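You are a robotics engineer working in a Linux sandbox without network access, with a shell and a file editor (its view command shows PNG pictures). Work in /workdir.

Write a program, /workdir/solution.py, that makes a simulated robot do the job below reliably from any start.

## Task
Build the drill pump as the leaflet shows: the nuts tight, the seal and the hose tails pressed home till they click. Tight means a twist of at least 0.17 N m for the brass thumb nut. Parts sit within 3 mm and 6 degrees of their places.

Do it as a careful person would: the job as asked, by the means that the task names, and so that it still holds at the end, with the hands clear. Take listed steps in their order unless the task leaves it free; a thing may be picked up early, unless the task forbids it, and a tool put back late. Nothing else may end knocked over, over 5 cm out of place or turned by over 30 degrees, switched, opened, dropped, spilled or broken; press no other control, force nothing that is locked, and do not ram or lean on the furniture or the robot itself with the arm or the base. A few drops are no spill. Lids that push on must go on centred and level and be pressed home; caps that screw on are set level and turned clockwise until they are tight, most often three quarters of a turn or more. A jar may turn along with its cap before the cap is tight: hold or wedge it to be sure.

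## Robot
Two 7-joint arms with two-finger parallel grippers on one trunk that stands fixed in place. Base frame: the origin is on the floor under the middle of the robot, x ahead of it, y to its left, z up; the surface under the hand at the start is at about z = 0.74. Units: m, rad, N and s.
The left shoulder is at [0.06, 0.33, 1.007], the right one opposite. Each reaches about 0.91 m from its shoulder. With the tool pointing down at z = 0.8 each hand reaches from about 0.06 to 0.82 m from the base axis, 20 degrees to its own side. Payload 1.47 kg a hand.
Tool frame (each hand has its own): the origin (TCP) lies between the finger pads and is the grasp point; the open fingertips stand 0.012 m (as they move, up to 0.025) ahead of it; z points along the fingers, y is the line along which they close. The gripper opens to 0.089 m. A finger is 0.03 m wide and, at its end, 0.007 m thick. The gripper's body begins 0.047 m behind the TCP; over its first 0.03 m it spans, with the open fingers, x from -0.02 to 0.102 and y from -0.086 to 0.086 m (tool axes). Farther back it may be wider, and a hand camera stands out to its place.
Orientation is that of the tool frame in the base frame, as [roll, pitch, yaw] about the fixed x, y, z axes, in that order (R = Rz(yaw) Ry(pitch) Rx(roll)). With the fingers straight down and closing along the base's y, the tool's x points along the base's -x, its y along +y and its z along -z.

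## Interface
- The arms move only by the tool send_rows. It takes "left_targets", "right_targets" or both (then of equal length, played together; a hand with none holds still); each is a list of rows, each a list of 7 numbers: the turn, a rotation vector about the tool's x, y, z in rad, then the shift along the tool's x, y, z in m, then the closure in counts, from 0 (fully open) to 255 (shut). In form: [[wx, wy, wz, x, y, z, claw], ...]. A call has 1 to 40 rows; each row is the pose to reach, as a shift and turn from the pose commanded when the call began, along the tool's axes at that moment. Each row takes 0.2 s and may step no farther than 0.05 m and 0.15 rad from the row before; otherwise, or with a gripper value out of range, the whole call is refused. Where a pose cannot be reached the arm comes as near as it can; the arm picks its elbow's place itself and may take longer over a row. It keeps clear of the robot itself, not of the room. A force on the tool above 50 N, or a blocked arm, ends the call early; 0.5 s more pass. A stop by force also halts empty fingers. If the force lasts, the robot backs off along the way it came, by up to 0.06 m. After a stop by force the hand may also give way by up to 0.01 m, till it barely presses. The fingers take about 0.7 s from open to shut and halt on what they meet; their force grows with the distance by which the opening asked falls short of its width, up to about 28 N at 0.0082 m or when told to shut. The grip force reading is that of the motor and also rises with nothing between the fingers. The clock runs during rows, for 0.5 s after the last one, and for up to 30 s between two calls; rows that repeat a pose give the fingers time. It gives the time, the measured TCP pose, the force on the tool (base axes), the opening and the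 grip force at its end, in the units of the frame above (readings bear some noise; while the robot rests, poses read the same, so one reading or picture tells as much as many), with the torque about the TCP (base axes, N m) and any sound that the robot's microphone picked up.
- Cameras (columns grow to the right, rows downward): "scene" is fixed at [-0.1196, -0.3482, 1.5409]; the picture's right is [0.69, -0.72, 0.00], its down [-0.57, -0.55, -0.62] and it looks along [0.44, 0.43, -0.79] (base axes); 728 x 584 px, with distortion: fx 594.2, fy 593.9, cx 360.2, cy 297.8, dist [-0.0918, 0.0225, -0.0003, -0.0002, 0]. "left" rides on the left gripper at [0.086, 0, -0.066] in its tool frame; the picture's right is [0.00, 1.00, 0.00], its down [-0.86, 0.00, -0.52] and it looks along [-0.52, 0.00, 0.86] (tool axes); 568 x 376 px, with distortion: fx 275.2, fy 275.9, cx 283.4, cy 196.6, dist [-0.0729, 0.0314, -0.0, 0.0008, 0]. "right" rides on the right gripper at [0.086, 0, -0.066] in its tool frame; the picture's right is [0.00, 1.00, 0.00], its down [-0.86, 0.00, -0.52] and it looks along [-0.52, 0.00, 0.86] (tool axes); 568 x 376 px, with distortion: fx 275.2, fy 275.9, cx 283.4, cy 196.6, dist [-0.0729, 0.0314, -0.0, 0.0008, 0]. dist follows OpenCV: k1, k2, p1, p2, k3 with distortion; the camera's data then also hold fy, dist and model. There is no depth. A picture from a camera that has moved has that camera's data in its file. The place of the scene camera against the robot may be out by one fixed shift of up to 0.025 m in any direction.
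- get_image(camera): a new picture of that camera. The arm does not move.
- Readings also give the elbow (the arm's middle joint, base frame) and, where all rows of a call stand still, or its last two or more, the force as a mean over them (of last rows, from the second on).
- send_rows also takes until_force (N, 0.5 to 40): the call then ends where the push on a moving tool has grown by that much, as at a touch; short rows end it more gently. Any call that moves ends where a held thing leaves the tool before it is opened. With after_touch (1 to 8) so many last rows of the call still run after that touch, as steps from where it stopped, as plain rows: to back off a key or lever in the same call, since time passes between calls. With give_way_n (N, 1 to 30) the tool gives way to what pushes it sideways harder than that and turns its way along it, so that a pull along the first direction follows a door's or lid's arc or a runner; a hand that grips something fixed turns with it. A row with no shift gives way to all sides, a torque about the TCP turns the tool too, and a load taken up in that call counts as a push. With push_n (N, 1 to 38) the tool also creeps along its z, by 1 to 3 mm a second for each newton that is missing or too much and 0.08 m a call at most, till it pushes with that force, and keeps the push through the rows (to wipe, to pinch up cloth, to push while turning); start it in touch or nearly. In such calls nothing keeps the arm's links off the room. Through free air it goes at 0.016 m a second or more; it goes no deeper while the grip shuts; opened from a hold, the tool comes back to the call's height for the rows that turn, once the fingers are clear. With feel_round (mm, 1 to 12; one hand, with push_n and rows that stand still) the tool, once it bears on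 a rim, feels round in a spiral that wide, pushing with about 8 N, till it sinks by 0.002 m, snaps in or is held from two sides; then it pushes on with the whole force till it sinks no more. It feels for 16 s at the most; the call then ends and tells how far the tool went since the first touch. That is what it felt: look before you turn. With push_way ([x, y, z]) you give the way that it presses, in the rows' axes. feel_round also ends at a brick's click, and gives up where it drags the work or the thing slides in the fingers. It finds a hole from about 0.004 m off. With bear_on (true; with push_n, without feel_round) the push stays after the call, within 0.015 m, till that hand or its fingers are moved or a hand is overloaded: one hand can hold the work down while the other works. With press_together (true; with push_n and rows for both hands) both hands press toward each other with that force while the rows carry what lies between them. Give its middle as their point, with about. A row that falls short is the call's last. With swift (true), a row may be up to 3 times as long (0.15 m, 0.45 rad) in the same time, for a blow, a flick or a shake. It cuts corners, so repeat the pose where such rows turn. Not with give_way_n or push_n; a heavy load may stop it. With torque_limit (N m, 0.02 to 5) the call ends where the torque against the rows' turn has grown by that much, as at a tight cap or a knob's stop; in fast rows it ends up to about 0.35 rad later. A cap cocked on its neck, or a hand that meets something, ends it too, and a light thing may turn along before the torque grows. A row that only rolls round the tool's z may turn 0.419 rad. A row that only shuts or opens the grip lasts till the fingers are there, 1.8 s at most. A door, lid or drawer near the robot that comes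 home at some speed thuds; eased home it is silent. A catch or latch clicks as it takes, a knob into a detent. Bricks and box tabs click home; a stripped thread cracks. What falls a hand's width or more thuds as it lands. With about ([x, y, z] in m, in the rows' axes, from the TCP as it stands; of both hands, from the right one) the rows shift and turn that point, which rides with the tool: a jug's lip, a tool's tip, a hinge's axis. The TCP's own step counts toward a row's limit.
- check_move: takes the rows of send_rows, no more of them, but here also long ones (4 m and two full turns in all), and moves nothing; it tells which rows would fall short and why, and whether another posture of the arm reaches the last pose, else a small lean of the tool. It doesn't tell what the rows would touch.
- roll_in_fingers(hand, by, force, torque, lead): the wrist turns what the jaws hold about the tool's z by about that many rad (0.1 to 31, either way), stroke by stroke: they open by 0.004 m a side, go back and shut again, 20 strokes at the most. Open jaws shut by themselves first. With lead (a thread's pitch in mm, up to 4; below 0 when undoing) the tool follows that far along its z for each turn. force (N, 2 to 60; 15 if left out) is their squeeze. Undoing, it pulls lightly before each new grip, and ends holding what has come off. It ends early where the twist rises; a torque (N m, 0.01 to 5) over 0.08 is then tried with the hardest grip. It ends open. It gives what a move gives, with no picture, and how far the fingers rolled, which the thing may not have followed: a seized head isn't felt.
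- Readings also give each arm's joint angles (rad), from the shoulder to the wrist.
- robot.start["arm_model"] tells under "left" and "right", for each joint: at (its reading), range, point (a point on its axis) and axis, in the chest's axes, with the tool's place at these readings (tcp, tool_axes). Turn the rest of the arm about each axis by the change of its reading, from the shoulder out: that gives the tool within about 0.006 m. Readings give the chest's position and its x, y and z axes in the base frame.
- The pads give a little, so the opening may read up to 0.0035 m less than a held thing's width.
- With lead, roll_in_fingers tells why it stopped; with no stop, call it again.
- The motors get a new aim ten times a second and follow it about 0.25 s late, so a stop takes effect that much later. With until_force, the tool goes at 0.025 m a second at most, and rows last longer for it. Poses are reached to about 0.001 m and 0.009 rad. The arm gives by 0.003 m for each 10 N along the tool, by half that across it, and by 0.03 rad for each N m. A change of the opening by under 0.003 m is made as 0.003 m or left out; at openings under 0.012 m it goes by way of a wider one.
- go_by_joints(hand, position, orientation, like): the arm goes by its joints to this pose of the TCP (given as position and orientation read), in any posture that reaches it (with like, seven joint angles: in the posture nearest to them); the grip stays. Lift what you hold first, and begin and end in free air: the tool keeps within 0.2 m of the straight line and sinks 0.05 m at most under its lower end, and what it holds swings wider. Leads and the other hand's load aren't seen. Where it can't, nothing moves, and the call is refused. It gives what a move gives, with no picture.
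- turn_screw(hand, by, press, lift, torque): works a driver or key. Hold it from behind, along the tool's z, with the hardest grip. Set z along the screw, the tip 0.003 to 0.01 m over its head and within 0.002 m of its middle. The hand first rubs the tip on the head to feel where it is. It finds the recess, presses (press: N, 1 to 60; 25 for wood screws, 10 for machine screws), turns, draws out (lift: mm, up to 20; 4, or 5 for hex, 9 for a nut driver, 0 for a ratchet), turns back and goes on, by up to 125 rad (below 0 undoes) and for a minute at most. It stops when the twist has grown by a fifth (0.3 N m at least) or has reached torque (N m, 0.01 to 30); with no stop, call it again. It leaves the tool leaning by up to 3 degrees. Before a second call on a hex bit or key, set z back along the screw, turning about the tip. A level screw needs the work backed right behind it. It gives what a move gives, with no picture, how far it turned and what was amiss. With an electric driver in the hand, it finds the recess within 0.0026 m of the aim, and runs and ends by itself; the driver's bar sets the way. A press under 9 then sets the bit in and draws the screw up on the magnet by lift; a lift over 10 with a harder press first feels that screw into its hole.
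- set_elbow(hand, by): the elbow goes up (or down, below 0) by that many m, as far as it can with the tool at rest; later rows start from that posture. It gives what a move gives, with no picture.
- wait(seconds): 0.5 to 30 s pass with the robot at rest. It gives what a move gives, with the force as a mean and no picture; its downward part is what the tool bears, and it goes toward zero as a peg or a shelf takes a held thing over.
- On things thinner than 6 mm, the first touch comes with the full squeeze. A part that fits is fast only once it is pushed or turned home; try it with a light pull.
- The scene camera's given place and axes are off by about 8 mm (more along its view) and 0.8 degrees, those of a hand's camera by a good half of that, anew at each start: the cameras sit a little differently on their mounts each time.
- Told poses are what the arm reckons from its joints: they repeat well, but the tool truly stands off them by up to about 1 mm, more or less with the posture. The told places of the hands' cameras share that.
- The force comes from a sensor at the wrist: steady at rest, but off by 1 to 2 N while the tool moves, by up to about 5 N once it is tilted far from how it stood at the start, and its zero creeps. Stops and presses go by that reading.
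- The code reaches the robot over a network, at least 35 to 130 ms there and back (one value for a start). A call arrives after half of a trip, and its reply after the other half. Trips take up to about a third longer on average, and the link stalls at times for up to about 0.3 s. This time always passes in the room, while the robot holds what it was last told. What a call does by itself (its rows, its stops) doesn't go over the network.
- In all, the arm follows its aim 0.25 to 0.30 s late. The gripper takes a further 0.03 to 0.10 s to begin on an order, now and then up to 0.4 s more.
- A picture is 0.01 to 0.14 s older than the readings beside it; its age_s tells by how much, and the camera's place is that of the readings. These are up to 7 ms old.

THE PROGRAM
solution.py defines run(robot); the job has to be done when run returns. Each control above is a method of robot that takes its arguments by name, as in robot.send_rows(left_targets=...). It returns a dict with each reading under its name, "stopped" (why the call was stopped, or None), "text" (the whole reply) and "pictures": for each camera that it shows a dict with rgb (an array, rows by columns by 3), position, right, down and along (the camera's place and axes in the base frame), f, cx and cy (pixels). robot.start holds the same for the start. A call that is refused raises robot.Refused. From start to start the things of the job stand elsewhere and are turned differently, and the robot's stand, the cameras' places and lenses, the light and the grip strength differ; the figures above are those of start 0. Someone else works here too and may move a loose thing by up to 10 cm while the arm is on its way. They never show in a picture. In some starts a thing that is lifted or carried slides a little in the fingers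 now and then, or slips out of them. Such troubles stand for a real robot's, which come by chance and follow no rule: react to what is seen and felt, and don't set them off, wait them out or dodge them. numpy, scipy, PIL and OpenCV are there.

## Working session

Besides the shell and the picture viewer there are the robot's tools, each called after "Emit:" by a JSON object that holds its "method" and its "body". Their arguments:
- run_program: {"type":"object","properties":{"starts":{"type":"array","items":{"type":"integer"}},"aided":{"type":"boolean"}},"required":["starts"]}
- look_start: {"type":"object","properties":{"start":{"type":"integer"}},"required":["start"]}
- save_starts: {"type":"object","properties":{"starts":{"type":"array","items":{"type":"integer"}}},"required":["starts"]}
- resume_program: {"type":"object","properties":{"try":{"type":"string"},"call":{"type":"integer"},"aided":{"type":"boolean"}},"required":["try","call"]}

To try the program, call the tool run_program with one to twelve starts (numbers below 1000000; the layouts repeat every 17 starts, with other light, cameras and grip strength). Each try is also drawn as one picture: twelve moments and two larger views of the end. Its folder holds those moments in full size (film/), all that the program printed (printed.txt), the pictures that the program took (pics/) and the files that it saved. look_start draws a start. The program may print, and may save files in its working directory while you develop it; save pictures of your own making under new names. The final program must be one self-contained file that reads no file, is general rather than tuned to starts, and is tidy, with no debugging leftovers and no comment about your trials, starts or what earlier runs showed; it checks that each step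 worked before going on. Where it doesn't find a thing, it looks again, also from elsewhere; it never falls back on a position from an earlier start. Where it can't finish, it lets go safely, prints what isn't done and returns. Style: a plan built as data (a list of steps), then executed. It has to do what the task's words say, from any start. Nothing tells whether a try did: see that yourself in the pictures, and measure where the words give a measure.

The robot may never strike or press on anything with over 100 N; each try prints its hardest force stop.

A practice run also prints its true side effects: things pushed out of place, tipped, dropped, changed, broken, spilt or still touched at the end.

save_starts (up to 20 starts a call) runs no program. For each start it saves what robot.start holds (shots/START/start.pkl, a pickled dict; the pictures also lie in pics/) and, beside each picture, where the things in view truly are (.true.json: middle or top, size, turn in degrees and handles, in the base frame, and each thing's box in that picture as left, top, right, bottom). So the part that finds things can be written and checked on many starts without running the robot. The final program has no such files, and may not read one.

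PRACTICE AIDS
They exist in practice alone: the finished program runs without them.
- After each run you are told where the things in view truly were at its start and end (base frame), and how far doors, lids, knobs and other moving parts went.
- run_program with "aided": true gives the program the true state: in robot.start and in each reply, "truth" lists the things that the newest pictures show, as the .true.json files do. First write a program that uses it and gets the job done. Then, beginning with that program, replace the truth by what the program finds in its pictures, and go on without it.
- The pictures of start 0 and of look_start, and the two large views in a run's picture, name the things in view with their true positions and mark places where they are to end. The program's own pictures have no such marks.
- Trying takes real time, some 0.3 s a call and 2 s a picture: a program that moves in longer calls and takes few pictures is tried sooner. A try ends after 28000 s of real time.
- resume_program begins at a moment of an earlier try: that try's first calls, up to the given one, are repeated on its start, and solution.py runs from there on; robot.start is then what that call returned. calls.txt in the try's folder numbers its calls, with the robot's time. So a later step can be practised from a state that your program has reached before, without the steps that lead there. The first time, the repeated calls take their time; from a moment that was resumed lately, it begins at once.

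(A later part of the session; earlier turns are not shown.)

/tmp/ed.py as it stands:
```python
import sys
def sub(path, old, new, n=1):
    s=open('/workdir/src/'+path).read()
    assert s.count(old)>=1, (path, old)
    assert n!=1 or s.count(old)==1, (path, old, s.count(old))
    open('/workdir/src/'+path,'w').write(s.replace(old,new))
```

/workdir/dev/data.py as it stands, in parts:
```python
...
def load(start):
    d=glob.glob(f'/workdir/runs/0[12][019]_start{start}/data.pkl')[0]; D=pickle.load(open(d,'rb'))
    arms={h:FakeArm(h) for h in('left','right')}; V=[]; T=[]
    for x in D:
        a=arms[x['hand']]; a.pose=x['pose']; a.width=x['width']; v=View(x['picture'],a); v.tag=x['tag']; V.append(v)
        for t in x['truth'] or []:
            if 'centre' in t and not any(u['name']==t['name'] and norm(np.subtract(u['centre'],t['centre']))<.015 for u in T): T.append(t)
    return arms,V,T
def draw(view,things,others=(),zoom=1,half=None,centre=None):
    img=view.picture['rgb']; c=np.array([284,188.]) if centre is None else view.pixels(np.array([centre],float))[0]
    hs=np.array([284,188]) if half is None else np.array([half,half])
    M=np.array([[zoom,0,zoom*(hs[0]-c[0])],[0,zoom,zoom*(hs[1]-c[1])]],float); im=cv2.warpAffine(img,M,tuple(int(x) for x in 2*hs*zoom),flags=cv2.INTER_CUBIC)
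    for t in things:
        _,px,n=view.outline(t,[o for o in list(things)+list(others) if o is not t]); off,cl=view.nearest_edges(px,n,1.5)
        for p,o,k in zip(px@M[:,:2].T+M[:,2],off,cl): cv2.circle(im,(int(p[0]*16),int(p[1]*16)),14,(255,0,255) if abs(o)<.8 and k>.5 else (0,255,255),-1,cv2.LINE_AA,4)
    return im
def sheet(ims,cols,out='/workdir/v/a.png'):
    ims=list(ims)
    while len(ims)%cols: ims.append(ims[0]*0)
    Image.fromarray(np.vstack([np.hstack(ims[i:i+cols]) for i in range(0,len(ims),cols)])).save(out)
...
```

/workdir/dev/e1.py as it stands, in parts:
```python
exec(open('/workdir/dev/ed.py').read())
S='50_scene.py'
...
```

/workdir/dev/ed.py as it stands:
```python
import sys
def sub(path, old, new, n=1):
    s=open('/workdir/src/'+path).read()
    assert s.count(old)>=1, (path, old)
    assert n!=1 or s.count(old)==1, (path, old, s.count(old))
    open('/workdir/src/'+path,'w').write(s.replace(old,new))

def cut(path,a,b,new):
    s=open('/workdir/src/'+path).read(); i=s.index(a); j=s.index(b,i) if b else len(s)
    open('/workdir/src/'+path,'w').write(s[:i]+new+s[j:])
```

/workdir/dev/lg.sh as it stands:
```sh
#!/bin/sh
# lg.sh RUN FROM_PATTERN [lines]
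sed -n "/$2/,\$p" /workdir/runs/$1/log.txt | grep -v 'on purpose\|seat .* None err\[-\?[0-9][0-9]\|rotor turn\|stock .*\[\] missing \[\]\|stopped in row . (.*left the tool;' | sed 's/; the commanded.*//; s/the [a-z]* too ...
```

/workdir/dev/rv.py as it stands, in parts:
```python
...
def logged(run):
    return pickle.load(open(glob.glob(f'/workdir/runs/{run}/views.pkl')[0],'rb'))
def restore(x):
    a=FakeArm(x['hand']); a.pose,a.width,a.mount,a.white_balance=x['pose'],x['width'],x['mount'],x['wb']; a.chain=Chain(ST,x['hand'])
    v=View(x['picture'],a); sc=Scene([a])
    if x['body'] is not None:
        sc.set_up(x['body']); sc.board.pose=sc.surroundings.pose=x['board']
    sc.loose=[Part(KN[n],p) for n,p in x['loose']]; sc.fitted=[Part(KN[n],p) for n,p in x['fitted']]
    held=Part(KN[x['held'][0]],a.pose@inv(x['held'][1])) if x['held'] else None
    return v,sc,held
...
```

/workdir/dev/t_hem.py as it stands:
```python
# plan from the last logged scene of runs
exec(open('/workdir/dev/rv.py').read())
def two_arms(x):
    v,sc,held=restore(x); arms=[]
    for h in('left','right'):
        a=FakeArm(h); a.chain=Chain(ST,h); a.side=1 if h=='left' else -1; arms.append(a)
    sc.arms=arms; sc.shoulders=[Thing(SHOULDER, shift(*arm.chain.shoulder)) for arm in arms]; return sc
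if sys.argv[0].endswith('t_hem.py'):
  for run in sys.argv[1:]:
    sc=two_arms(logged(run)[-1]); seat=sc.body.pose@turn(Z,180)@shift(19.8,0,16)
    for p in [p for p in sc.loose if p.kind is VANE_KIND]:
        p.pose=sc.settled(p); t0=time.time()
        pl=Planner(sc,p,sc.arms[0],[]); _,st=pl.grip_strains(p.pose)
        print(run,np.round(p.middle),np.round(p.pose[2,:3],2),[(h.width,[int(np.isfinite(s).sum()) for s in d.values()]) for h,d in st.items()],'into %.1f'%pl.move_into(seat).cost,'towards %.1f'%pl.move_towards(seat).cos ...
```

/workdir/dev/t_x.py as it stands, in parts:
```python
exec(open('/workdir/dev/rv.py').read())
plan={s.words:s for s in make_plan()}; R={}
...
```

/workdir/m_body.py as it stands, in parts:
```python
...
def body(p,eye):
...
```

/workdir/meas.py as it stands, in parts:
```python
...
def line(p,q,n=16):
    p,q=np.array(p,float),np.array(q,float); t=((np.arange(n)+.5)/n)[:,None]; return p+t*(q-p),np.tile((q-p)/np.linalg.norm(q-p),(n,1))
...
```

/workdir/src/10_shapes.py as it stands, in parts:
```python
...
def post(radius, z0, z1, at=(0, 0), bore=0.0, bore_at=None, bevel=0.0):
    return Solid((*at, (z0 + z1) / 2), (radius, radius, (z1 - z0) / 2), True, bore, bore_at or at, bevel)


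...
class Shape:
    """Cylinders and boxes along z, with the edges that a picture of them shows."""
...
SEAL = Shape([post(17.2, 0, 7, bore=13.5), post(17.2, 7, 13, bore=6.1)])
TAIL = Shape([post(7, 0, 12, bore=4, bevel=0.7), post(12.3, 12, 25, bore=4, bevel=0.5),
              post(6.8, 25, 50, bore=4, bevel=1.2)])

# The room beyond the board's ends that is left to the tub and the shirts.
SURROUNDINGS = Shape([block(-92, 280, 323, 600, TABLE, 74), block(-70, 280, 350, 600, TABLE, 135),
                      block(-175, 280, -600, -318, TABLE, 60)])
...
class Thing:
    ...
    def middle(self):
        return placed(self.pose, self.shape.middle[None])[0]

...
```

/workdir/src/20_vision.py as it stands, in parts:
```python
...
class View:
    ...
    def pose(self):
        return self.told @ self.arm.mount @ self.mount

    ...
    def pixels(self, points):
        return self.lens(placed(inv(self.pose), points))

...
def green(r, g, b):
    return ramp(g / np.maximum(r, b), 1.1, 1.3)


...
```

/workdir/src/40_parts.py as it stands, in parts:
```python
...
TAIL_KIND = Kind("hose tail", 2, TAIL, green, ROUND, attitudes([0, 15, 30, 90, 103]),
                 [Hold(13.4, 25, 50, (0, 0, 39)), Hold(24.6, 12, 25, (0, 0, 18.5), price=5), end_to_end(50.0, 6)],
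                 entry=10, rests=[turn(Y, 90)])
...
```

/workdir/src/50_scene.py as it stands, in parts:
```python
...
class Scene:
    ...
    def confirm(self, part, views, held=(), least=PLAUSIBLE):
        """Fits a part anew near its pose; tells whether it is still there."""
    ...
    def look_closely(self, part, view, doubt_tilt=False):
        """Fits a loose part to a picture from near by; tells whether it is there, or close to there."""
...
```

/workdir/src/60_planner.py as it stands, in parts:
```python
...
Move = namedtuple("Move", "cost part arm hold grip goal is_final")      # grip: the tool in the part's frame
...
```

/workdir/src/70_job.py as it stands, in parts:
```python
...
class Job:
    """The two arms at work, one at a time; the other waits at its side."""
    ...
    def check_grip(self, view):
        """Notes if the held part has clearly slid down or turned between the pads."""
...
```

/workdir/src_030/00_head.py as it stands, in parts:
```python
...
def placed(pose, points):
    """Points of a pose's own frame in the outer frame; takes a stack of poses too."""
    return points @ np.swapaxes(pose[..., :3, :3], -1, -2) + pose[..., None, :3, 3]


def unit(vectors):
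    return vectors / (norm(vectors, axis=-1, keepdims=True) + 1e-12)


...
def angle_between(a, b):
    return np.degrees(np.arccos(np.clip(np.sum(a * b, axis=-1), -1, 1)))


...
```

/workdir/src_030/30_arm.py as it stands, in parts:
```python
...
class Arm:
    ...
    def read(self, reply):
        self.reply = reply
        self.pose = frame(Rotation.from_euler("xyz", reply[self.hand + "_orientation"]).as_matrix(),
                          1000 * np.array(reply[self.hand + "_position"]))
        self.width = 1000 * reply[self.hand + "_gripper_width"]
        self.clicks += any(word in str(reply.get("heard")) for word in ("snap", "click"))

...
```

```bash
cd /workdir; dev/lg.sh 031_start50 "set hose tail 1" 70; echo; for s in 47 54; do grep -n "confirm pump body" -B3 runs/031_start$s/log.txt | cut -c1-170; done
```

```text
== set hose tail 1 into its port (t1045, real 1238, v75)
pick hose tail left cost11.3 final=False part [659, 19, 764] tilt89.8 yaw33.5 tooltilt 0>15
v75 side hose tail True m0.59 moved[-8, 2, -4][1, 1, -1] err[0, -3, -5]
pick hose tail left cost11.8 final=False part [458, -175, 764] tilt89.5 yaw55.7 tooltilt 0>0
v76 side hose tail True m0.59 moved[-8, -7, -0][0, -0, -1] err[-0, -0, -0]
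pick hose tail left cost12.2 final=False part [449, -182, 764] tilt89.5 yaw54.3 tooltilt 0>0
v77 side hose tail True m0.61 moved[3, 1, -0][3, -3, 2] err[2, 2, 0]
v78 close hose tail True m0.60 moved[-3, -1, -0][1, -1, -4] err[0, -0, 0] tilt84/90
t1172 l  at [434, -33, 802] w14.4 stopped in row 20 (left hand): the held thing left the tool
SLIP lay_down
TROUBLE in lay_down the hose tail has slipped w0.0
let go at [631, 153, 784] tilt90.1 yaw154.3 w0.0
stock [574, -29, 752] tilt0.0 yaw-0.0 [(' tail', 0.48)] missing []
pick hose tail right cost9.5 final=True part [379, -75, 769] tilt101.7 yaw-98.6 tooltilt 57>45
v89 side hose tail True m0.66 moved[-0, 0, -0][1, -0, -1] err[-0, 0, 0]
v90 close hose tail True m0.66 moved[0, 1, 0][-2, 0, 1] err[-0, 1, 0]
v91 grip m0.15  err[-12, 12, -4] tilt0/36
let go at [573, 48, 784] tilt0.2 yaw-43.9 w13.1
TROUBLE in put_in the hose tail is not down in its seat w21.1
pick hose tail left cost13.9 final=False part [718, 147, 756] tilt100.7 yaw96.4 tooltilt 4>15
v103 side hose tail True m0.65 moved[-1, -0, 0][-0, 0, 1] err[-0, 0, 0]
v104 close hose tail True m0.64 moved[0, -0, -0][-1, -1, 1] err[0, -0, 0]
v105 grip m0.38  err[-0, -0, 1]
t1370 l until3 at [426, -43, 787] w13.1 FORCE
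let go at [457, -11, 766] tilt90.2 yaw-38.7 w13.1
pick hose tail left cost6.3 final=True part [457, -11, 764] tilt90.2 yaw-38.7 tooltilt 60>30
v106 side hose tail True m0.66 moved[4, -4, 1][2, -2, -6] err[0, 0, 0]
v107 close hose tail True m0.56 moved[-0, 1, 0][0, -0, 2] err[0, 0, 0]
v108 grip m0.52  err[-0, 0, 0]
let go at [574, 46, 782] tilt0.2 yaw62.2 w13.6
== press hose tail 1 home (t1409, real 1761, v110)
t1426 l until26 at [575, 46, 854] w0.0 heard: snap FORCE
== set hose tail 2 into its port (t1428, real 1777, v111)
TROUBLE in choose_move the hose tail is hemmed in w0.0
TROUBLE in choose_move the hose tail is hemmed in w88.8
TROUBLE in choose_move the hose tail is hemmed in w88.8
refused the left arm was refused: it found no way there; nothing moved
refused the left arm was refused: it found no way there; nothing moved
refused the left arm was refused: it found no way there; nothing moved
refused the left arm was refused: it found no way there; nothing moved
TROUBLE in choose_move the hose tail is hemmed in w88.8
refused the right arm was refused: it found no way there; nothing moved
refused the right arm was refused: it found no way there; nothing moved
TROUBLE in choose_move the hose tail is hemmed in w88.8
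TROUBLE in choose_move the hose tail is hemmed in w88.8
refused the left arm was refused: it found no way there; nothing moved
refused the left arm was refused: it found no way there; nothing moved
refused the left arm was refused: it found no way there; nothing moved
refused the left arm was refused: it found no way there; nothing moved
TROUBLE in choose_move the hose tail is hemmed in w88.8
TROUBLE in choose_move the hose tail is hemmed in w88.8
TROUBLE in choose_move the hose tail is hemmed in w88.8
refused the left arm was refused: it found no way there; nothing moved
refused the left arm was refused: it found no way there; nothing moved
refused the left arm was refused: it found no way there; nothing moved
refused the left arm was refused: it found no way there; nothing moved
refused the right arm was refused: it found no way there; nothing moved
refused the right arm was refused: it found no way there; nothing moved
TROUBLE in choose_move the hose tail is hemmed in w88.8

69-   t624 l by31 at [500.5, 109.2, 835.4] w35.5 F[-0.1, -0.4, 0.1] j3 0.901 fingers rolled: 18.5
70-   t692 l by31 at [499.7, 108.7, 831.4] w35.5 F[0.1, -0.2, -0.3] j3 0.892 fingers rolled: 18.85
71-   t742 l by31 at [503.0, 110.0, 832.5] w55.9 F[-0.1, -0.1, 0.0] j3 1.408 fingers rolled: 2.915 stopped: the twist at the wrist rose to the torque asked for
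72:   v42 confirm pump body True m0.60 moved[2.1, -0.7, -0.4][-0.0, -0.0, 0.7] err[-0.7, 1.1, -0.3]
--
83-   t844 l by31 at [505.1, 29.3, 835.6] w36.0 F[-0.2, -0.1, -0.1] j3 1.004 fingers rolled: 19.897
84-   t903 l by31 at [506.3, 29.2, 832.1] w36.7 F[0.3, -0.7, 0.8] j3 0.878 fingers rolled: 15.708
85-   t926 l by31 at [506.9, 30.4, 831.0] w35.5 F[0.1, -0.3, -0.1] j3 0.627 fingers rolled: 2.304 stopped: the twist at the wrist rose to the torque asked for
86:   v47 confirm pump body True m0.67 moved[0.5, 1.8, 0.3][-0.0, -0.1, 0.1] err[0.7, 1.4, 0.1]
--
89-  pick seal right cost4.6 final=True part [328.9, 272.8, 752.0] tilt0.0 yaw0.0 tooltilt 0>0
90-   v48 close seal True m0.68 moved[-1.2, -0.6, -0.0][-0.0, -0.0, 0.0] err[-0.4, 0.2, 0.5]
91-   v49 grip m0.22 slid[0.0, 0.0, 0.0][-0.0, 0.0, -0.0] err[-0.4, 0.3, 0.3]
92:   v49 confirm pump body True m0.81 moved[-0.4, -1.7, 0.1][0.0, 0.0, 0.0] err[0.2, -0.2, 0.2]
--
94-   t984 r push_8 feel_3 at [520.4, 74.8, 836.6] w34.3 F[2.4, -4.1, 8.6] j3 0.4 the right tool went since the first touch: [-0.007, 0.0059, -0.001]
95-   v50 grip m0.35 slid[0.0, 0.0, 0.0][-0.0, 0.0, -0.0] err[0.2, -0.1, -0.1]
96-   let go at [520.2, 74.9, 810.4] tilt0.6 yaw105.1 w34.3
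97:   v51 confirm pump body True m0.77 moved[-6.3, 6.1, -0.1][-0.0, 0.0, -0.1] err[-0.1, -0.1, 0.2]
--
110-   v57 grip m0.15 slid[0.0, 0.0, 0.0][0.0, 0.0, -0.0] err[-0.5, -0.3, -0.6]
111-   let go at [520.1, 150.9, 781.4] tilt1.4 yaw-117.9 w13.7
112-== press hose tail 1 home (t1069, real 1404, v59)
113:   v59 confirm pump body True m0.76 moved[-0.5, 1.6, -0.2][0.0, -0.0, 0.1] err[0.2, 1.1, -0.1]
43-   t275 r push_8 feel_3 at [537.9, -37.9, 817.1] w10.6 F[-4.2, 2.1, 8.8] j3 -0.119 the right tool went since the first touch: [-0.0048, 0.0088, -0.0012]
44-   v28 grip m0.34 slid[0.1, 0.3, -2.9][-0.3, -0.2, 0.2] err[1.0, -0.5, 2.7]
45-   let go at [520.0, -71.5, 797.2] tilt0.3 yaw-0.1 w10.6
46:   v29 confirm pump body True m0.74 moved[-6.3, 8.6, -0.2][0.0, 0.0, -0.9] err[-1.2, -0.8, 0.1]
--
84-   t797 r by31 at [495.8, -110.8, 839.0] w36.0 F[-0.6, 0.2, 0.5] j3 -0.934 fingers rolled: 18.326
85-   t866 r by31 at [492.8, -111.9, 836.5] w35.3 F[-0.4, 0.0, 0.5] j3 -0.951 fingers rolled: 18.85
86-   t888 r by31 at [492.7, -111.9, 836.7] w35.3 F[-0.2, 0.1, 0.3] j3 -0.363 fingers rolled: 0.908 stopped: the twist at the wrist rose to the torque asked for
87:   v47 confirm pump body True m0.84 moved[-2.1, -1.0, -0.3][-0.0, 0.0, -0.6] err[-0.2, -0.0, 0.2]
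```

```bash
cd /workdir; dev/lg.sh 031_start49 "set hose tail 2" 70; echo; dev/lg.sh 031_start48 "set the cover" 22; echo;  dev/lg.sh 031_start54 "set hose tail 2" 40
```

```text
== set hose tail 2 into its port (t996, real 1220, v59)
pick hose tail left cost12.5 final=False part [291, -36, 764] tilt89.7 yaw18.5 tooltilt 0>0
v59 side hose tail True m0.61 moved[-15, 2, 0][-0, 1, 0] err[-0, 0, -0]
pick hose tail left cost12.5 final=False part [276, -33, 764] tilt90.8 yaw-164.5 tooltilt 1>0
v60 side hose tail True m0.58 moved[0, -0, 0][-0, 0, 0] err[-0, 0, -0]
v61 close hose tail True m0.66 moved[1, 0, -4][0, -1, -0] err[1, 0, -4]
v62 grip m0.32  err[2, 0, -4]
let go at [234, -150, 762] tilt90.0 yaw123.7 w13.7
pick hose tail left cost7.7 final=True part [234, -150, 762] tilt90.0 yaw123.7 tooltilt 45>45
v63 side hose tail True m0.59 moved[2, 4, 5][1, 7, -5] err[0, 1, 0]
v64 close hose tail True m0.62 moved[0, -2, -0][0, -2, 4] err[0, 0, 0] tilt95/102
v65 grip m0.41 slid[4, 0, -5][-0, 20, 0] err[-5, -5, 2] tilt20/6
t1115 l until4 at [405, -123, 837] w13.2 FORCE
t1133 l push_8 feel_3 at [404, -123, 833] w13.2 went: [-0.0002, 0.0009, -0.0034]
v66 grip m0.40 slid[-4, 0, 2][-0, -24, 0] err[-2, -2, -0] tilt24/14
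v67 grip m0.43 slid[0, -0, -2][-0, 8, 0] err[-3, -2, -0]
t1141 l until4 at [407, -121, 841] w13.2 FORCE
t1159 l push_8 feel_3 at [406, -122, 838] w13.2 went: [-0.0009, -0.0006, -0.0024]
v68 grip m0.40 slid[2, -0, -2][0, 15, -0] err[-7, -4, -1] tilt16/2
v69 grip m0.31 slid[-1, -0, -3][0, -0, -0] err[-8, -5, 1] tilt16/2
t1168 l until4 at [407, -121, 831] w13.2 FORCE
t1186 l push_8 feel_3 at [406, -124, 827] w13.2 went: [-0.0015, -0.0019, -0.0037]
v70 grip m0.20  err[-8, -6, -4] tilt1/22
TROUBLE in insert the hose tail does not go in w13.2
v71 grip m0.23  err[2, 3, 10] tilt90/69
t1197 l until3 at [279, -39, 798] w13.2 FORCE
let go at [308, -11, 778] tilt90.1 yaw37.4 w13.2
v72 seat hose tail None err[-3, -152, 1]
pick hose tail left cost8.3 final=True part [298, -18, 764] tilt89.5 yaw-125.3 tooltilt 45>45
v82 side hose tail True m0.57 moved[0, 0, 0][0, -0, 0] err[0, 0, 0]
v83 close hose tail True m0.61 moved[-4, -4, -0][-2, 2, -0] err[-4, -4, 1]
v84 grip m0.29  err[-0, -1, 5]
t1285 l until4 at [403, -118, 840] w13.2 FORCE
t1303 l push_8 feel_3 at [405, -118, 840] w12.8 went: [0.0025, 0, 0.0009]
v85 grip m0.24  err[-0, -1, 6]
v86 grip m0.17  err[0, 0, 7] tilt0/8
TROUBLE in insert the hose tail does not go in w12.4
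v87 grip m0.20  err[-0, -1, 6] tilt0/9
t1320 l until3 at [276, -133, 812] w12.4 FORCE
let go at [260, -149, 759] tilt0.3 yaw-135.2 w12.4
v88 seat hose tail None err[-2, -152, 1]
pick hose tail right cost3.0 final=True part [263, -146, 752] tilt0.0 yaw0.0 tooltilt 15>15
v98 close hose tail True m0.61 moved[3, 2, 0][-0, -0, 6] err[3, 2, 0]
v99 grip m0.27  err[3, 2, 0]
t1393 r until4 at [427, -106, 845] w13.2 FORCE
t1400 r push_8 feel_3 at [429, -104, 835] w13.2 went: [0.0018, 0.0007, -0.0101] stopped in row 4 (right hand): it sank and bears again, or i
v100 grip m0.27  err[3, 1, 0]
let go at [428, -104, 782] tilt3.6 yaw-16.3 w13.2
== press hose tail 2 home (t1403, real 1732, v102)
t1419 r until26 at [424, -106, 854] w0.0 heard: snap FORCE
== take the hands away (t1421, real 1745, v103)

== set the cover on (t270, real 301, v29)
pick cover left cost4.2 final=True part [570, 327, 752] tilt0.0 yaw-78.8 tooltilt 0>0
v29 close cover True m0.68 moved[-0, -1, 0][0, -0, -0] err[-0, -0, 0]
v30 grip m0.34 slid[-0, -0, -1][0, 0, 0] err[0, 1, 2]
v30 confirm pump body True m0.77 moved[-0, 1, -0][0, 0, 0] err[-0, 1, 1]
let go at [474, 71, 798] tilt0.1 yaw120.2 w27.6
TROUBLE in put_in the cover is not down in its seat w35.2
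v32 seat cover 0.0 err[11, -5, 1]
== set nut 1 on its stud (t355, real 369, v42)
pick thumb nut right cost2.6 final=True part [351, 39, 752] tilt0.0 yaw149.4 tooltilt 0>0
v42 close thumb nut True m0.67 moved[0, 0, 0][-0, -0, -1] err[-0, -0, 0]
v43 grip m0.36  err[0, 0, 0]
let go at [520, 70, 810] tilt0.3 yaw-105.0 w22.8
v44 seat thumb nut 0.0 err[-0, -0, 1]
== tighten nut 1 (t394, real 404, v45)
v45 seat thumb nut 0.0 err[-0, -0, 1]
t467 r by31 at [521, 70, 838] w36.0 fingers rolled: 18.675
t537 r by31 at [520, 70, 836] w35.5 fingers rolled: 18.85
t557 r by31 at [520, 69, 836] w35.5 fingers rolled: 0.175 stopped: the twist at the wrist rose to the torque asked for
v46 seat thumb nut -6.2 err[-0, -0, 7]
== set nut 2 on its stud (t558, real 612, v47)
pick thumb nut right cost2.6 final=True part [288, 66, 752] tilt0.0 yaw-28.7 tooltilt 0>0

== set hose tail 2 into its port (t1008, real 1242, v58)
pick hose tail right cost15.8 final=False part [710, -219, 756] tilt99.7 yaw96.9 tooltilt 18>15
v58 side hose tail True m0.53 moved[0, 1, 0][0, 0, 0] err[-0, 0, 0]
v59 close hose tail True m0.66 moved[-1, -0, 0][2, 1, 1] err[-1, 0, 0]
v60 grip m0.37  err[-0, -0, 0]
t1083 r until3 at [387, -76, 781] w50.2 FORCE
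let go at [393, -48, 765] tilt90.0 yaw135.3 w50.2
pick hose tail left cost8.0 final=True part [393, -48, 764] tilt90.0 yaw135.3 tooltilt 60>30
v61 side hose tail True m0.59 moved[2, -2, -0][-3, 2, 4] err[-1, -0, 0]
pick hose tail left cost6.2 final=True part [396, -51, 763] tilt86.4 yaw146.1 tooltilt 41>45
v62 side hose tail True m0.61 moved[-0, 0, -0][-2, 1, 2] err[-0, -0, 0] tilt84/90
v63 close hose tail True m0.55 moved[0, -4, 0][2, -1, -6] err[-2, -3, 0]
v64 grip m0.34 slid[-1, -0, 2][-0, -0, -0] err[-0, 0, 1]
t1133 l until4 at [500, -156, 851] w13.2 FORCE
t1152 l push_8 feel_3 at [499, -156, 847] w13.2 went: [-0.0013, -0.0002, -0.0029]
v65 grip m0.25  err[1, -0, -1] tilt1/6
v66 grip m0.23  err[1, -0, -1] tilt0/7
t1160 l until4 at [500, -156, 847] w13.2 FORCE
t1173 l push_8 feel_3 at [494, -162, 846] w13.5 went: [-0.0062, -0.0058, -0.0012]
v67 grip m0.43 slid[2, 0, 5][-0, 12, -0] err[3, 1, -5] tilt12/0
let go at [519, -151, 786] tilt12.2 yaw-3.2 w13.5
v68 seat hose tail None err[4, 4, -9]
TROUBLE in put_in the hose tail is not down in its seat w21.1
v69 seat hose tail None err[4, 5, -9]
pick hose tail right cost2.5 final=True part [510, -154, 792] tilt0.0 yaw-0.0 tooltilt 15>15
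v79 close hose tail True m0.57 moved[1, -0, 0][-0, 0, 1] err[1, 0, 0]
v80 grip m0.53  err[0, -0, 0]
t1249 r until4 at [518, -147, 840] w13.5 FORCE
let go at [515, -149, 786] tilt0.1 yaw13.0 w13.5
== press hose tail 2 home (t1252, real 1541, v82)
t1267 r until26 at [516, -149, 854] w0.0 heard: snap FORCE
== take the hands away (t1268, real 1554, v83)
```

```bash
cd /workdir; export OMP_NUM_THREADS=1; cat > /tmp/t50.py <<'EOF'
exec(open('/workdir/dev/t_hem.py').read())
L=logged('031_start50'); ims=[]
for n in (111,112,113,114,116,117):
    v,sc,_=restore(L[n]); p=sc.loose[0]; ims.append(draw(v,[p],[sc.body]+sc.fitted,zoom=3,half=60,centre=p.middle))
sheet(ims,3); print(np.round(placed(inv(sc.body.pose),p.middle[None])),np.round(p.pose[:3,2],2),[t for t in L[111]['truth'] if 'tail' in t['name']])
EOF
python /tmp/t50.py
```

```text
[[57. 31. 16.]] [ 0.79 -0.49 -0.38] [{'name': 'hose tail', 'centre': [0.631, 0.001, 0.769], 'size': [0.025, 0.025, 0.05], 'yaw': -122.0, 'tilt': 115, 'foot_top_z': [0.747, 0.79]}, {'name': 'hose tail', 'centre': [0.575, 0.047, 0.806], 'size': [0.025, 0.025, 0.05], 'yaw': 26.0, 'tilt': 0, 'foot_top_z': [0.781, 0.83]}]
```

View /workdir/v/a.png

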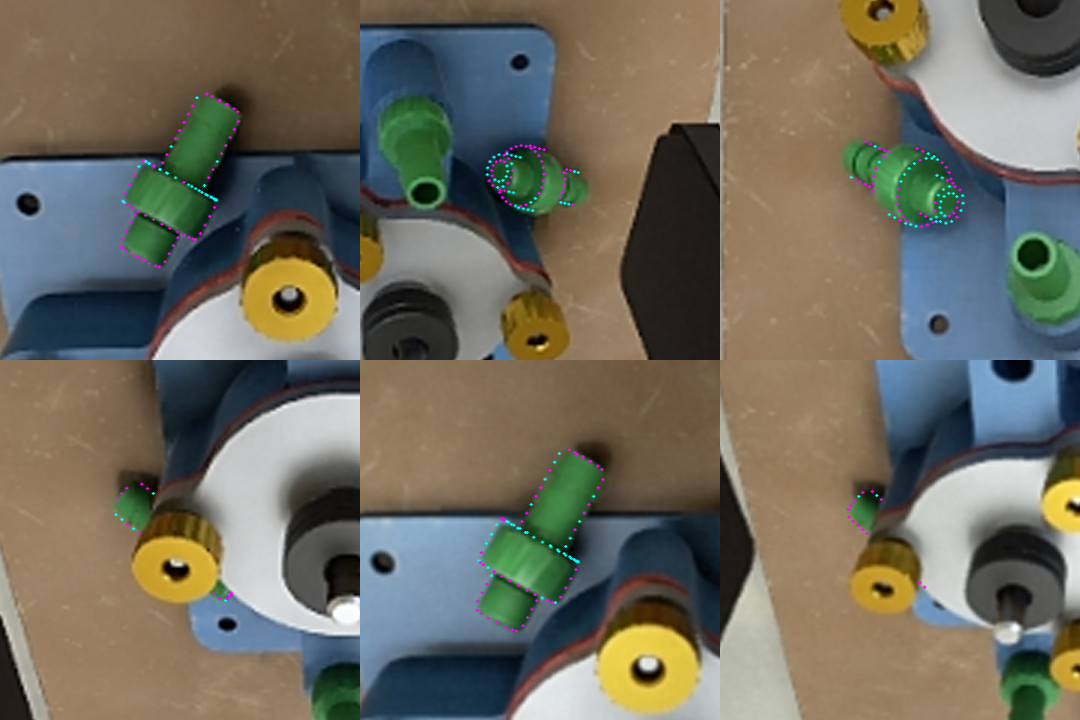

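```bash
cd /workdir; export OMP_NUM_THREADS=1; cat > /tmp/t51.py <<'EOF'
exec(open('/workdir/dev/t_hem.py').read())
ims=[];raw=[]
for run,n in (('031_start49',61),('031_start49',83),('031_start49',98),('031_start54',63)):
    x=logged(run)[n]; v,sc,_=restore(x); p=min((p for p in sc.loose if p.kind is TAIL_KIND),key=lambda p:norm(p.middle-x['pose'][:3,3]))
    sc.look_closely(p,v); ims.append(draw(v,[p],zoom=3,half=55,centre=p.middle)); raw.append(draw(v,[],zoom=3,half=55,centre=p.middle))
sheet(raw+ims,4)
EOF
python /tmp/t51.py
```

```text
(no output)
```

View /workdir/v/a.png

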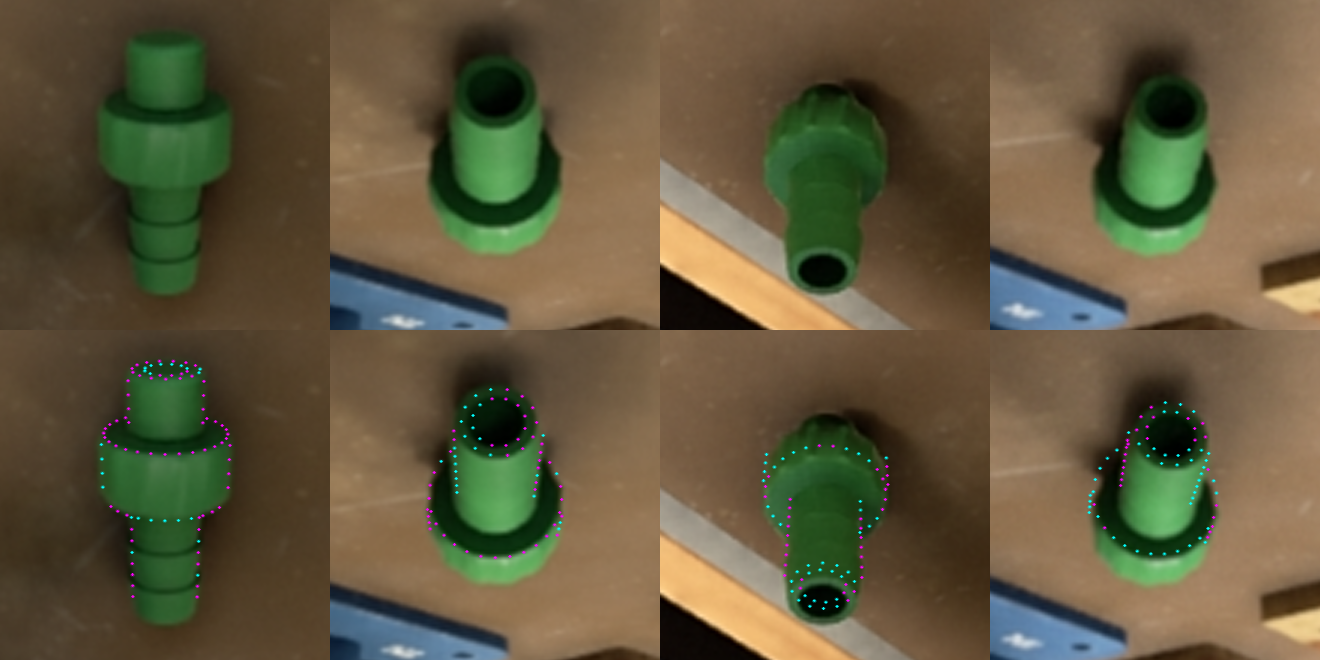

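```bash
cd /workdir; export OMP_NUM_THREADS=1; cat > /tmp/t52.py <<'EOF'
exec(open('/workdir/dev/t_hem.py').read())
ims=[]
for run in sorted(glob.glob('runs/031_start*')):
    for x in logged(run.split('/')[-1]):
        if x['tag']!='see_tilt' or 'tail' not in x['step']: continue
        v,sc,_=restore(x); p=min((p for p in sc.loose if p.kind is TAIL_KIND),key=lambda p:norm(p.middle-(v.pose[:3,3]+175*v.pose[:3,2])))
        if not sc.confirm(p,[v]) or p.merit<0.55: continue
        a=p.pose[:3,2]; eye=unit(v.pose[:3,3]-p.middle)
        if abs(a@eye)>0.2: continue
        side=unit(np.cross(a,eye)); zz,rr=np.meshgrid(np.arange(-4,54,0.1),np.arange(-15,15,0.1))
        P=p.pose[:3,3]+zz[...,None]*a+rr[...,None]*side; px=v.pixels(P.reshape(-1,3)).reshape(*zz.shape,2).astype(np.float32)
        im=cv2.remap(v.picture['rgb'],px,None,cv2.INTER_CUBIC); ims.append(im)
print(len(ims)); mean=np.mean(ims,0).astype(np.uint8)
G=np.mean([green(*np.moveaxis(i.astype(float)+4,2,0)) for i in ims],0); 
S=np.mean([(i[...,1].astype(float)-i[...,0]) for i in ims],0)
print([(z,round(float(G[:,int((z+4)*10)].sum()/20),1)) for z in np.arange(-2,53,1.0)])
out=[mean]+ims[:5]
for im in out:
    for z in range(0,51,5): cv2.line(im,((z+4)*10,0),((z+4)*10,20),(255,255,0),1)
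    for r in (-12,-7,0,7,12): cv2.line(im,(0,(r+15)*10),(25,(r+15)*10),(255,255,0),1)
sheet(out,2)
EOF
python /tmp/t52.py
```

```text
33
[(np.float64(-2.0), 0.0), (np.float64(-1.0), 2.2), (np.float64(0.0), 4.9), (np.float64(1.0), 6.5), (np.float64(2.0), 6.8), (np.float64(3.0), 6.9), (np.float64(4.0), 6.9), (np.float64(5.0), 7.0), (np.float64(6.0), 7.0), (np.float64(7.0), 7.0), (np.float64(8.0), 7.0), (np.float64(9.0), 7.0), (np.float64(10.0), 7.4), (np.float64(11.0), 9.1), (np.float64(12.0), 11.0), (np.float64(13.0), 12.0), (np.float64(14.0), 12.3), (np.float64(15.0), 12.3), (np.float64(16.0), 12.3), (np.float64(17.0), 12.4), (np.float64(18.0), 12.4), (np.float64(19.0), 12.4), (np.float64(20.0), 12.4), (np.float64(21.0), 12.3), (np.float64(22.0), 12.3), (np.float64(23.0), 12.0), (np.float64(24.0), 10.6), (np.float64(25.0), 8.7), (np.float64(26.0), 7.6), (np.float64(27.0), 7.4), (np.float64(28.0), 7.3), (np.float64(29.0), 7.2), (np.float64(30.0), 7.0), (np.float64(31.0), 6.9), (np.float64(32.0), 6.7), (np.float64(33.0), 6.7), (np.float64(34.0), 7.0), (np.float64(35.0), 7.2), (np.float64(36.0), 7.2), (np.float64(37.0), 7.1), (np.float64(38.0), 6.9), (np.float64(39.0), 6.8), (np.float64(40.0), 6.6), (np.float64(41.0), 6.6), (np.float64(42.0), 6.9), (np.float64(43.0), 7.1), (np.float64(44.0), 7.0), (np.float64(45.0), 6.9), (np.float64(46.0), 6.7), (np.float64(47.0), 6.5), (np.float64(48.0), 6.3), (np.float64(49.0), 6.1), (np.float64(50.0), 4.8), (np.float64(51.0), 1.8), (np.float64(52.0), 0.3)]
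```

View /workdir/v/a.png

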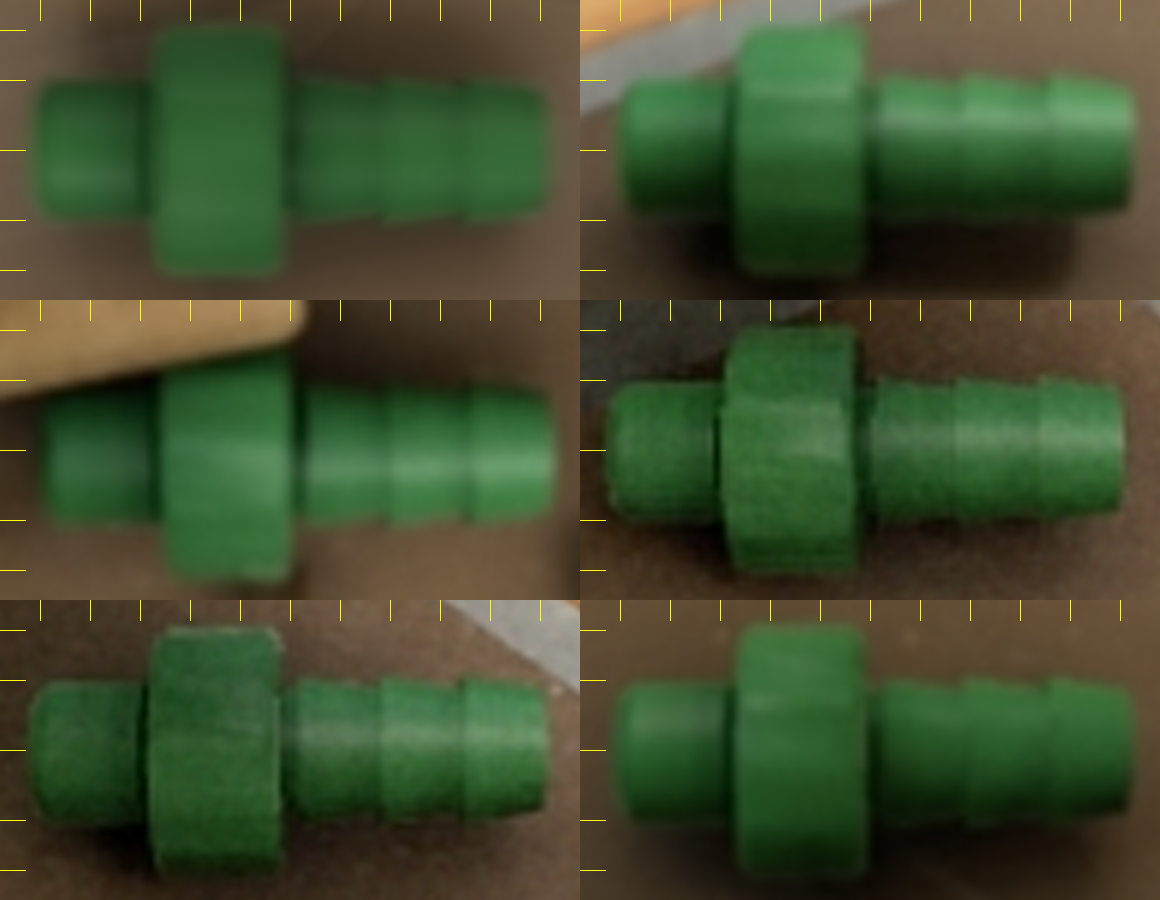

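```bash
cd /workdir; export OMP_NUM_THREADS=1; cat > dev/mk_close.py <<'EOF'
# collects the close and in-hand views of the logged runs
import pickle,glob,sys
C=[];H=[]
for f in sorted(glob.glob('/workdir/runs/0[23]*/views.pkl')):
    run=f.split('/')[-2]
    if run<'027': continue
    for n,x in enumerate(pickle.load(open(f,'rb'))):
        x['id']=f'{run} {n}'
        if not x['truth']: continue
        if x['tag'] in('line_up','see_tilt','pick') and not x['held']: C.append(x)
        elif x['held'] and x['tag'] in('insert','lay_down'): H.append(x)
for kind in ('tail','nut','seal','vane','cover','gasket','rotor'):
    c=[x for x in C if kind in x['step']][-160:]; h=[x for x in H if kind in x['held'][0]][-160:]
    pickle.dump((c,h),open(f'/workdir/dev/close_{kind}.pkl','wb')); print(kind,len(c),len(h))
EOF
python dev/mk_close.py; cat > dev/t_close.py <<'EOF'
# scores look_closely and check_grip on logged views: t_close.py KIND [c|h]
exec(open('/workdir/dev/rv.py').read())
exec(os.environ.get('PRE',''))
kind=sys.argv[1]; C,H=pickle.load(open(f'/workdir/dev/close_{kind}.pkl','rb')); mode=sys.argv[2]
def err(p,x):
    T=[t for t in x['truth'] if p.kind.name in t['name'] and 'centre' in t]
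    if not T: return None
    c=placed(p.pose,np.array([[0,0,p.shape.middle[2]]]))[0]; t=min(T,key=lambda t:norm(1000*np.array(t['centre'])-c))
    return np.r_[norm(c-1000*np.array(t['centre'])),abs(angle_between(p.pose[:3,2],Z)-t['tilt'])]
def stats(name,E):
    E=np.array(E); print(name,len(E),'pos 50/80/95/max',np.round(np.percentile(E[:,0],[50,80,95,100]),1),'>2.5:',(E[:,0]>2.5).sum(),'tilt',np.round(np.percentile(E[:,1],[50,80,95,100]),1),'>5:',(E[:,1]>5).sum(),'merit 5/25/50',np.round(np.percentile(E[:,2],[5,25,50]),2) if E.shape[1]>2 else '')
if 'c' in mode:
    E=[]; bad=[]
    for x in C:
        v,sc,_=restore(x); P=[p for p in sc.loose if kind in p.kind.name]
        if not P: continue
        side=x['tag']=='see_tilt'; aim=v.pose[:3,3]+175*v.pose[:3,2] if side else x['pose'][:3,3]-55*Z
        p=min(P,key=lambda p:norm(p.middle-aim)); e0=err(p,x)
        if e0 is None or e0[0]>24: continue
        ok=sc.look_closely(p,v,doubt_tilt=side); e=err(p,x); E.append(np.r_[e,p.merit])
        if e[0]>2.5 or e[1]>5 or not ok: bad.append(f"{x['id']}{'s'*side} {e0[0]:.0f}/{e0[1]:.0f}>{e[0]:.0f}/{e[1]:.0f} m{p.merit:.2f}{'' if ok else ' LOST'}".replace('_start',':'))
    stats('close',E); print('; '.join(bad[:int(os.environ.get('B',14))]))
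if 'h' in mode:
    E0=[];E=[]; bad=[]
    for x in H:
        v,sc,held=restore(x); job=Job.__new__(Job); job.arm=v.arm; job.scene=sc; hold=min(held.kind.grips,key=lambda h:abs(h.width-x['width']))
        if abs(hold.width-x['width'])>2.5: continue
        job.move=Move(0,held,v.arm,hold,x['held'][1],None,True); e0=err(held,x)
        if e0 is None or e0[0]>30: continue
        job.check_grip(v); e=err(held,x); E0.append(e0); E.append(np.r_[e,held.merit])
        if e[0]>2.5 or e[1]>5: bad.append(f"{x['id']} {e0[0]:.0f}/{e0[1]:.0f}>{e[0]:.0f}/{e[1]:.0f} m{held.merit:.2f}".replace('_start',':'))
    stats('held before',E0); stats('held after',E); print('; '.join(bad[:int(os.environ.get('B',14))]))
EOF
(python dev/t_close.py tail h > /tmp/h0.txt 2>&1 &); time python dev/t_close.py tail c; cat /tmp/h0.txt
```

```text
tail 160 110
nut 116 94
seal 34 35
vane 160 160
cover 36 28
gasket 39 30
rotor 51 42
close 155 pos 50/80/95/max [ 1.2  1.9  6.4 18.8] >2.5: 21 tilt [ 2.   4.1  6.6 74.8] >5: 15 merit 5/25/50 [0.51 0.57 0.6 ]
027:14 99 14/2>4/2 m0.58; 027:4 120 1/1>6/5 m0.57; 027:5 55 13/0>6/2 m0.60; 030:36 164 1/3>1/6 m0.54; 030:40 65 0/1>1/5 m0.62; 030:40 81 1/3>4/0 m0.61; 030:40 83 4/12>1/12 m0.58; 030:40 161 12/75>12/75 m0.28 LOST; 030:40 172 9/52>10/1 m0.44; 030:40 174 9/30>9/30 m0.20 LOST; 030:42 77 0/5>6/4 m0.62; 030:42 92 2/0>3/1 m0.58; 030:43 54 13/1>1/5 m0.66; 030:43 74 2/12>3/12 m0.57
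held before 107 pos 50/80/95/max [ 1.6  3.8  8.7 17.7] >2.5: 28 tilt [ 2.7  5.9 13.7 35.8] >5: 26 merit 5/25/50 
held after 107 pos 50/80/95/max [ 1.6  4.1  9.9 17.7] >2.5: 34 tilt [ 2.7  6.6 14.  35.8] >5: 25 merit 5/25/50 [0.17 0.29 0.39]
027:13 63 1/1>4/1 m0.41; 027:14 100 4/4>4/4 m0.19; 027:4 108 2/10>2/10 m0.23; 027:9 54 12/2>12/2 m0.22; 030:36 165 1/6>1/6 m0.50; 030:37 59 3/1>3/1 m0.17; 030:40 66 1/6>4/2 m0.41; 030:40 67 2/11>2/11 m0.35; 030:40 68 3/12>3/12 m0.42; 030:40 82 5/0>6/0 m0.37; 030:40 84 2/12>3/8 m0.57; 030:42 78 6/4>11/4 m0.39; 030:42 79 12/3>9/3 m0.35; 030:42 80 8/5>8/5 m0.47
real	1m2.422s
user	1m1.353s
sys	0m0.907s
```

```bash
cd /workdir; export OMP_NUM_THREADS=1; python - <<'EOF'
exec(open('/workdir/dev/ed.py').read())
cut('10_shapes.py', "TAIL = Shape(", "\n# The room beyond", '''TAIL = Shape([post(6.8, 0.2, 12, bevel=0.3), post(12.2, 12, 24, bevel=0.3), post(6.9, 24, 45, bore=4, bevel=0.3),
              post(6.35, 45, 50, bore=4, bevel=0.3)])
''')
EOF
(python dev/t_close.py tail h > /tmp/h0.txt 2>&1 &); time python dev/t_close.py tail c; cat /tmp/h0.txt
```

```text
close 155 pos 50/80/95/max [ 1.   1.5  2.4 10.8] >2.5: 7 tilt [ 0.6  1.2  2.3 18.9] >5: 3 merit 5/25/50 [0.57 0.64 0.69]
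027:14 99 14/2>4/1 m0.67; 030:40 96 6/81>10/19 m0.49; 030:40 172 10/52>11/5 m0.45; 030:43 99 19/12>2/5 m0.45; 030:45 118 1/12>1/7 m0.63; 031:47 60s 18/2>3/1 m0.57; 031:47 61s 4/3>3/1 m0.60; 031:51 64s 8/1>6/2 m0.56; 031:54 63 1/6>3/2 m0.59
held before 107 pos 50/80/95/max [ 1.6  3.8  8.7 17.7] >2.5: 28 tilt [ 2.7  5.9 13.7 35.8] >5: 26 merit 5/25/50 
held after 107 pos 50/80/95/max [ 1.6  3.7  8.2 17.7] >2.5: 30 tilt [ 2.5  5.8 14.2 35.8] >5: 24 merit 5/25/50 [0.16 0.29 0.41]
027:14 100 4/4>4/4 m0.18; 027:4 108 2/10>2/10 m0.19; 027:9 54 12/2>8/6 m0.37; 030:36 165 1/6>1/6 m0.47; 030:37 59 3/1>3/1 m0.22; 030:40 66 2/6>2/6 m0.25; 030:40 67 2/11>2/11 m0.28; 030:40 68 3/12>3/12 m0.40; 030:40 82 5/0>5/0 m0.27; 030:40 84 2/12>5/4 m0.54; 030:41 59 1/0>3/0 m0.35; 030:42 78 6/4>6/4 m0.30; 030:42 79 12/3>12/3 m0.29; 030:42 80 8/5>8/5 m0.28
real	0m47.605s
user	0m45.925s
sys	0m1.571s
```

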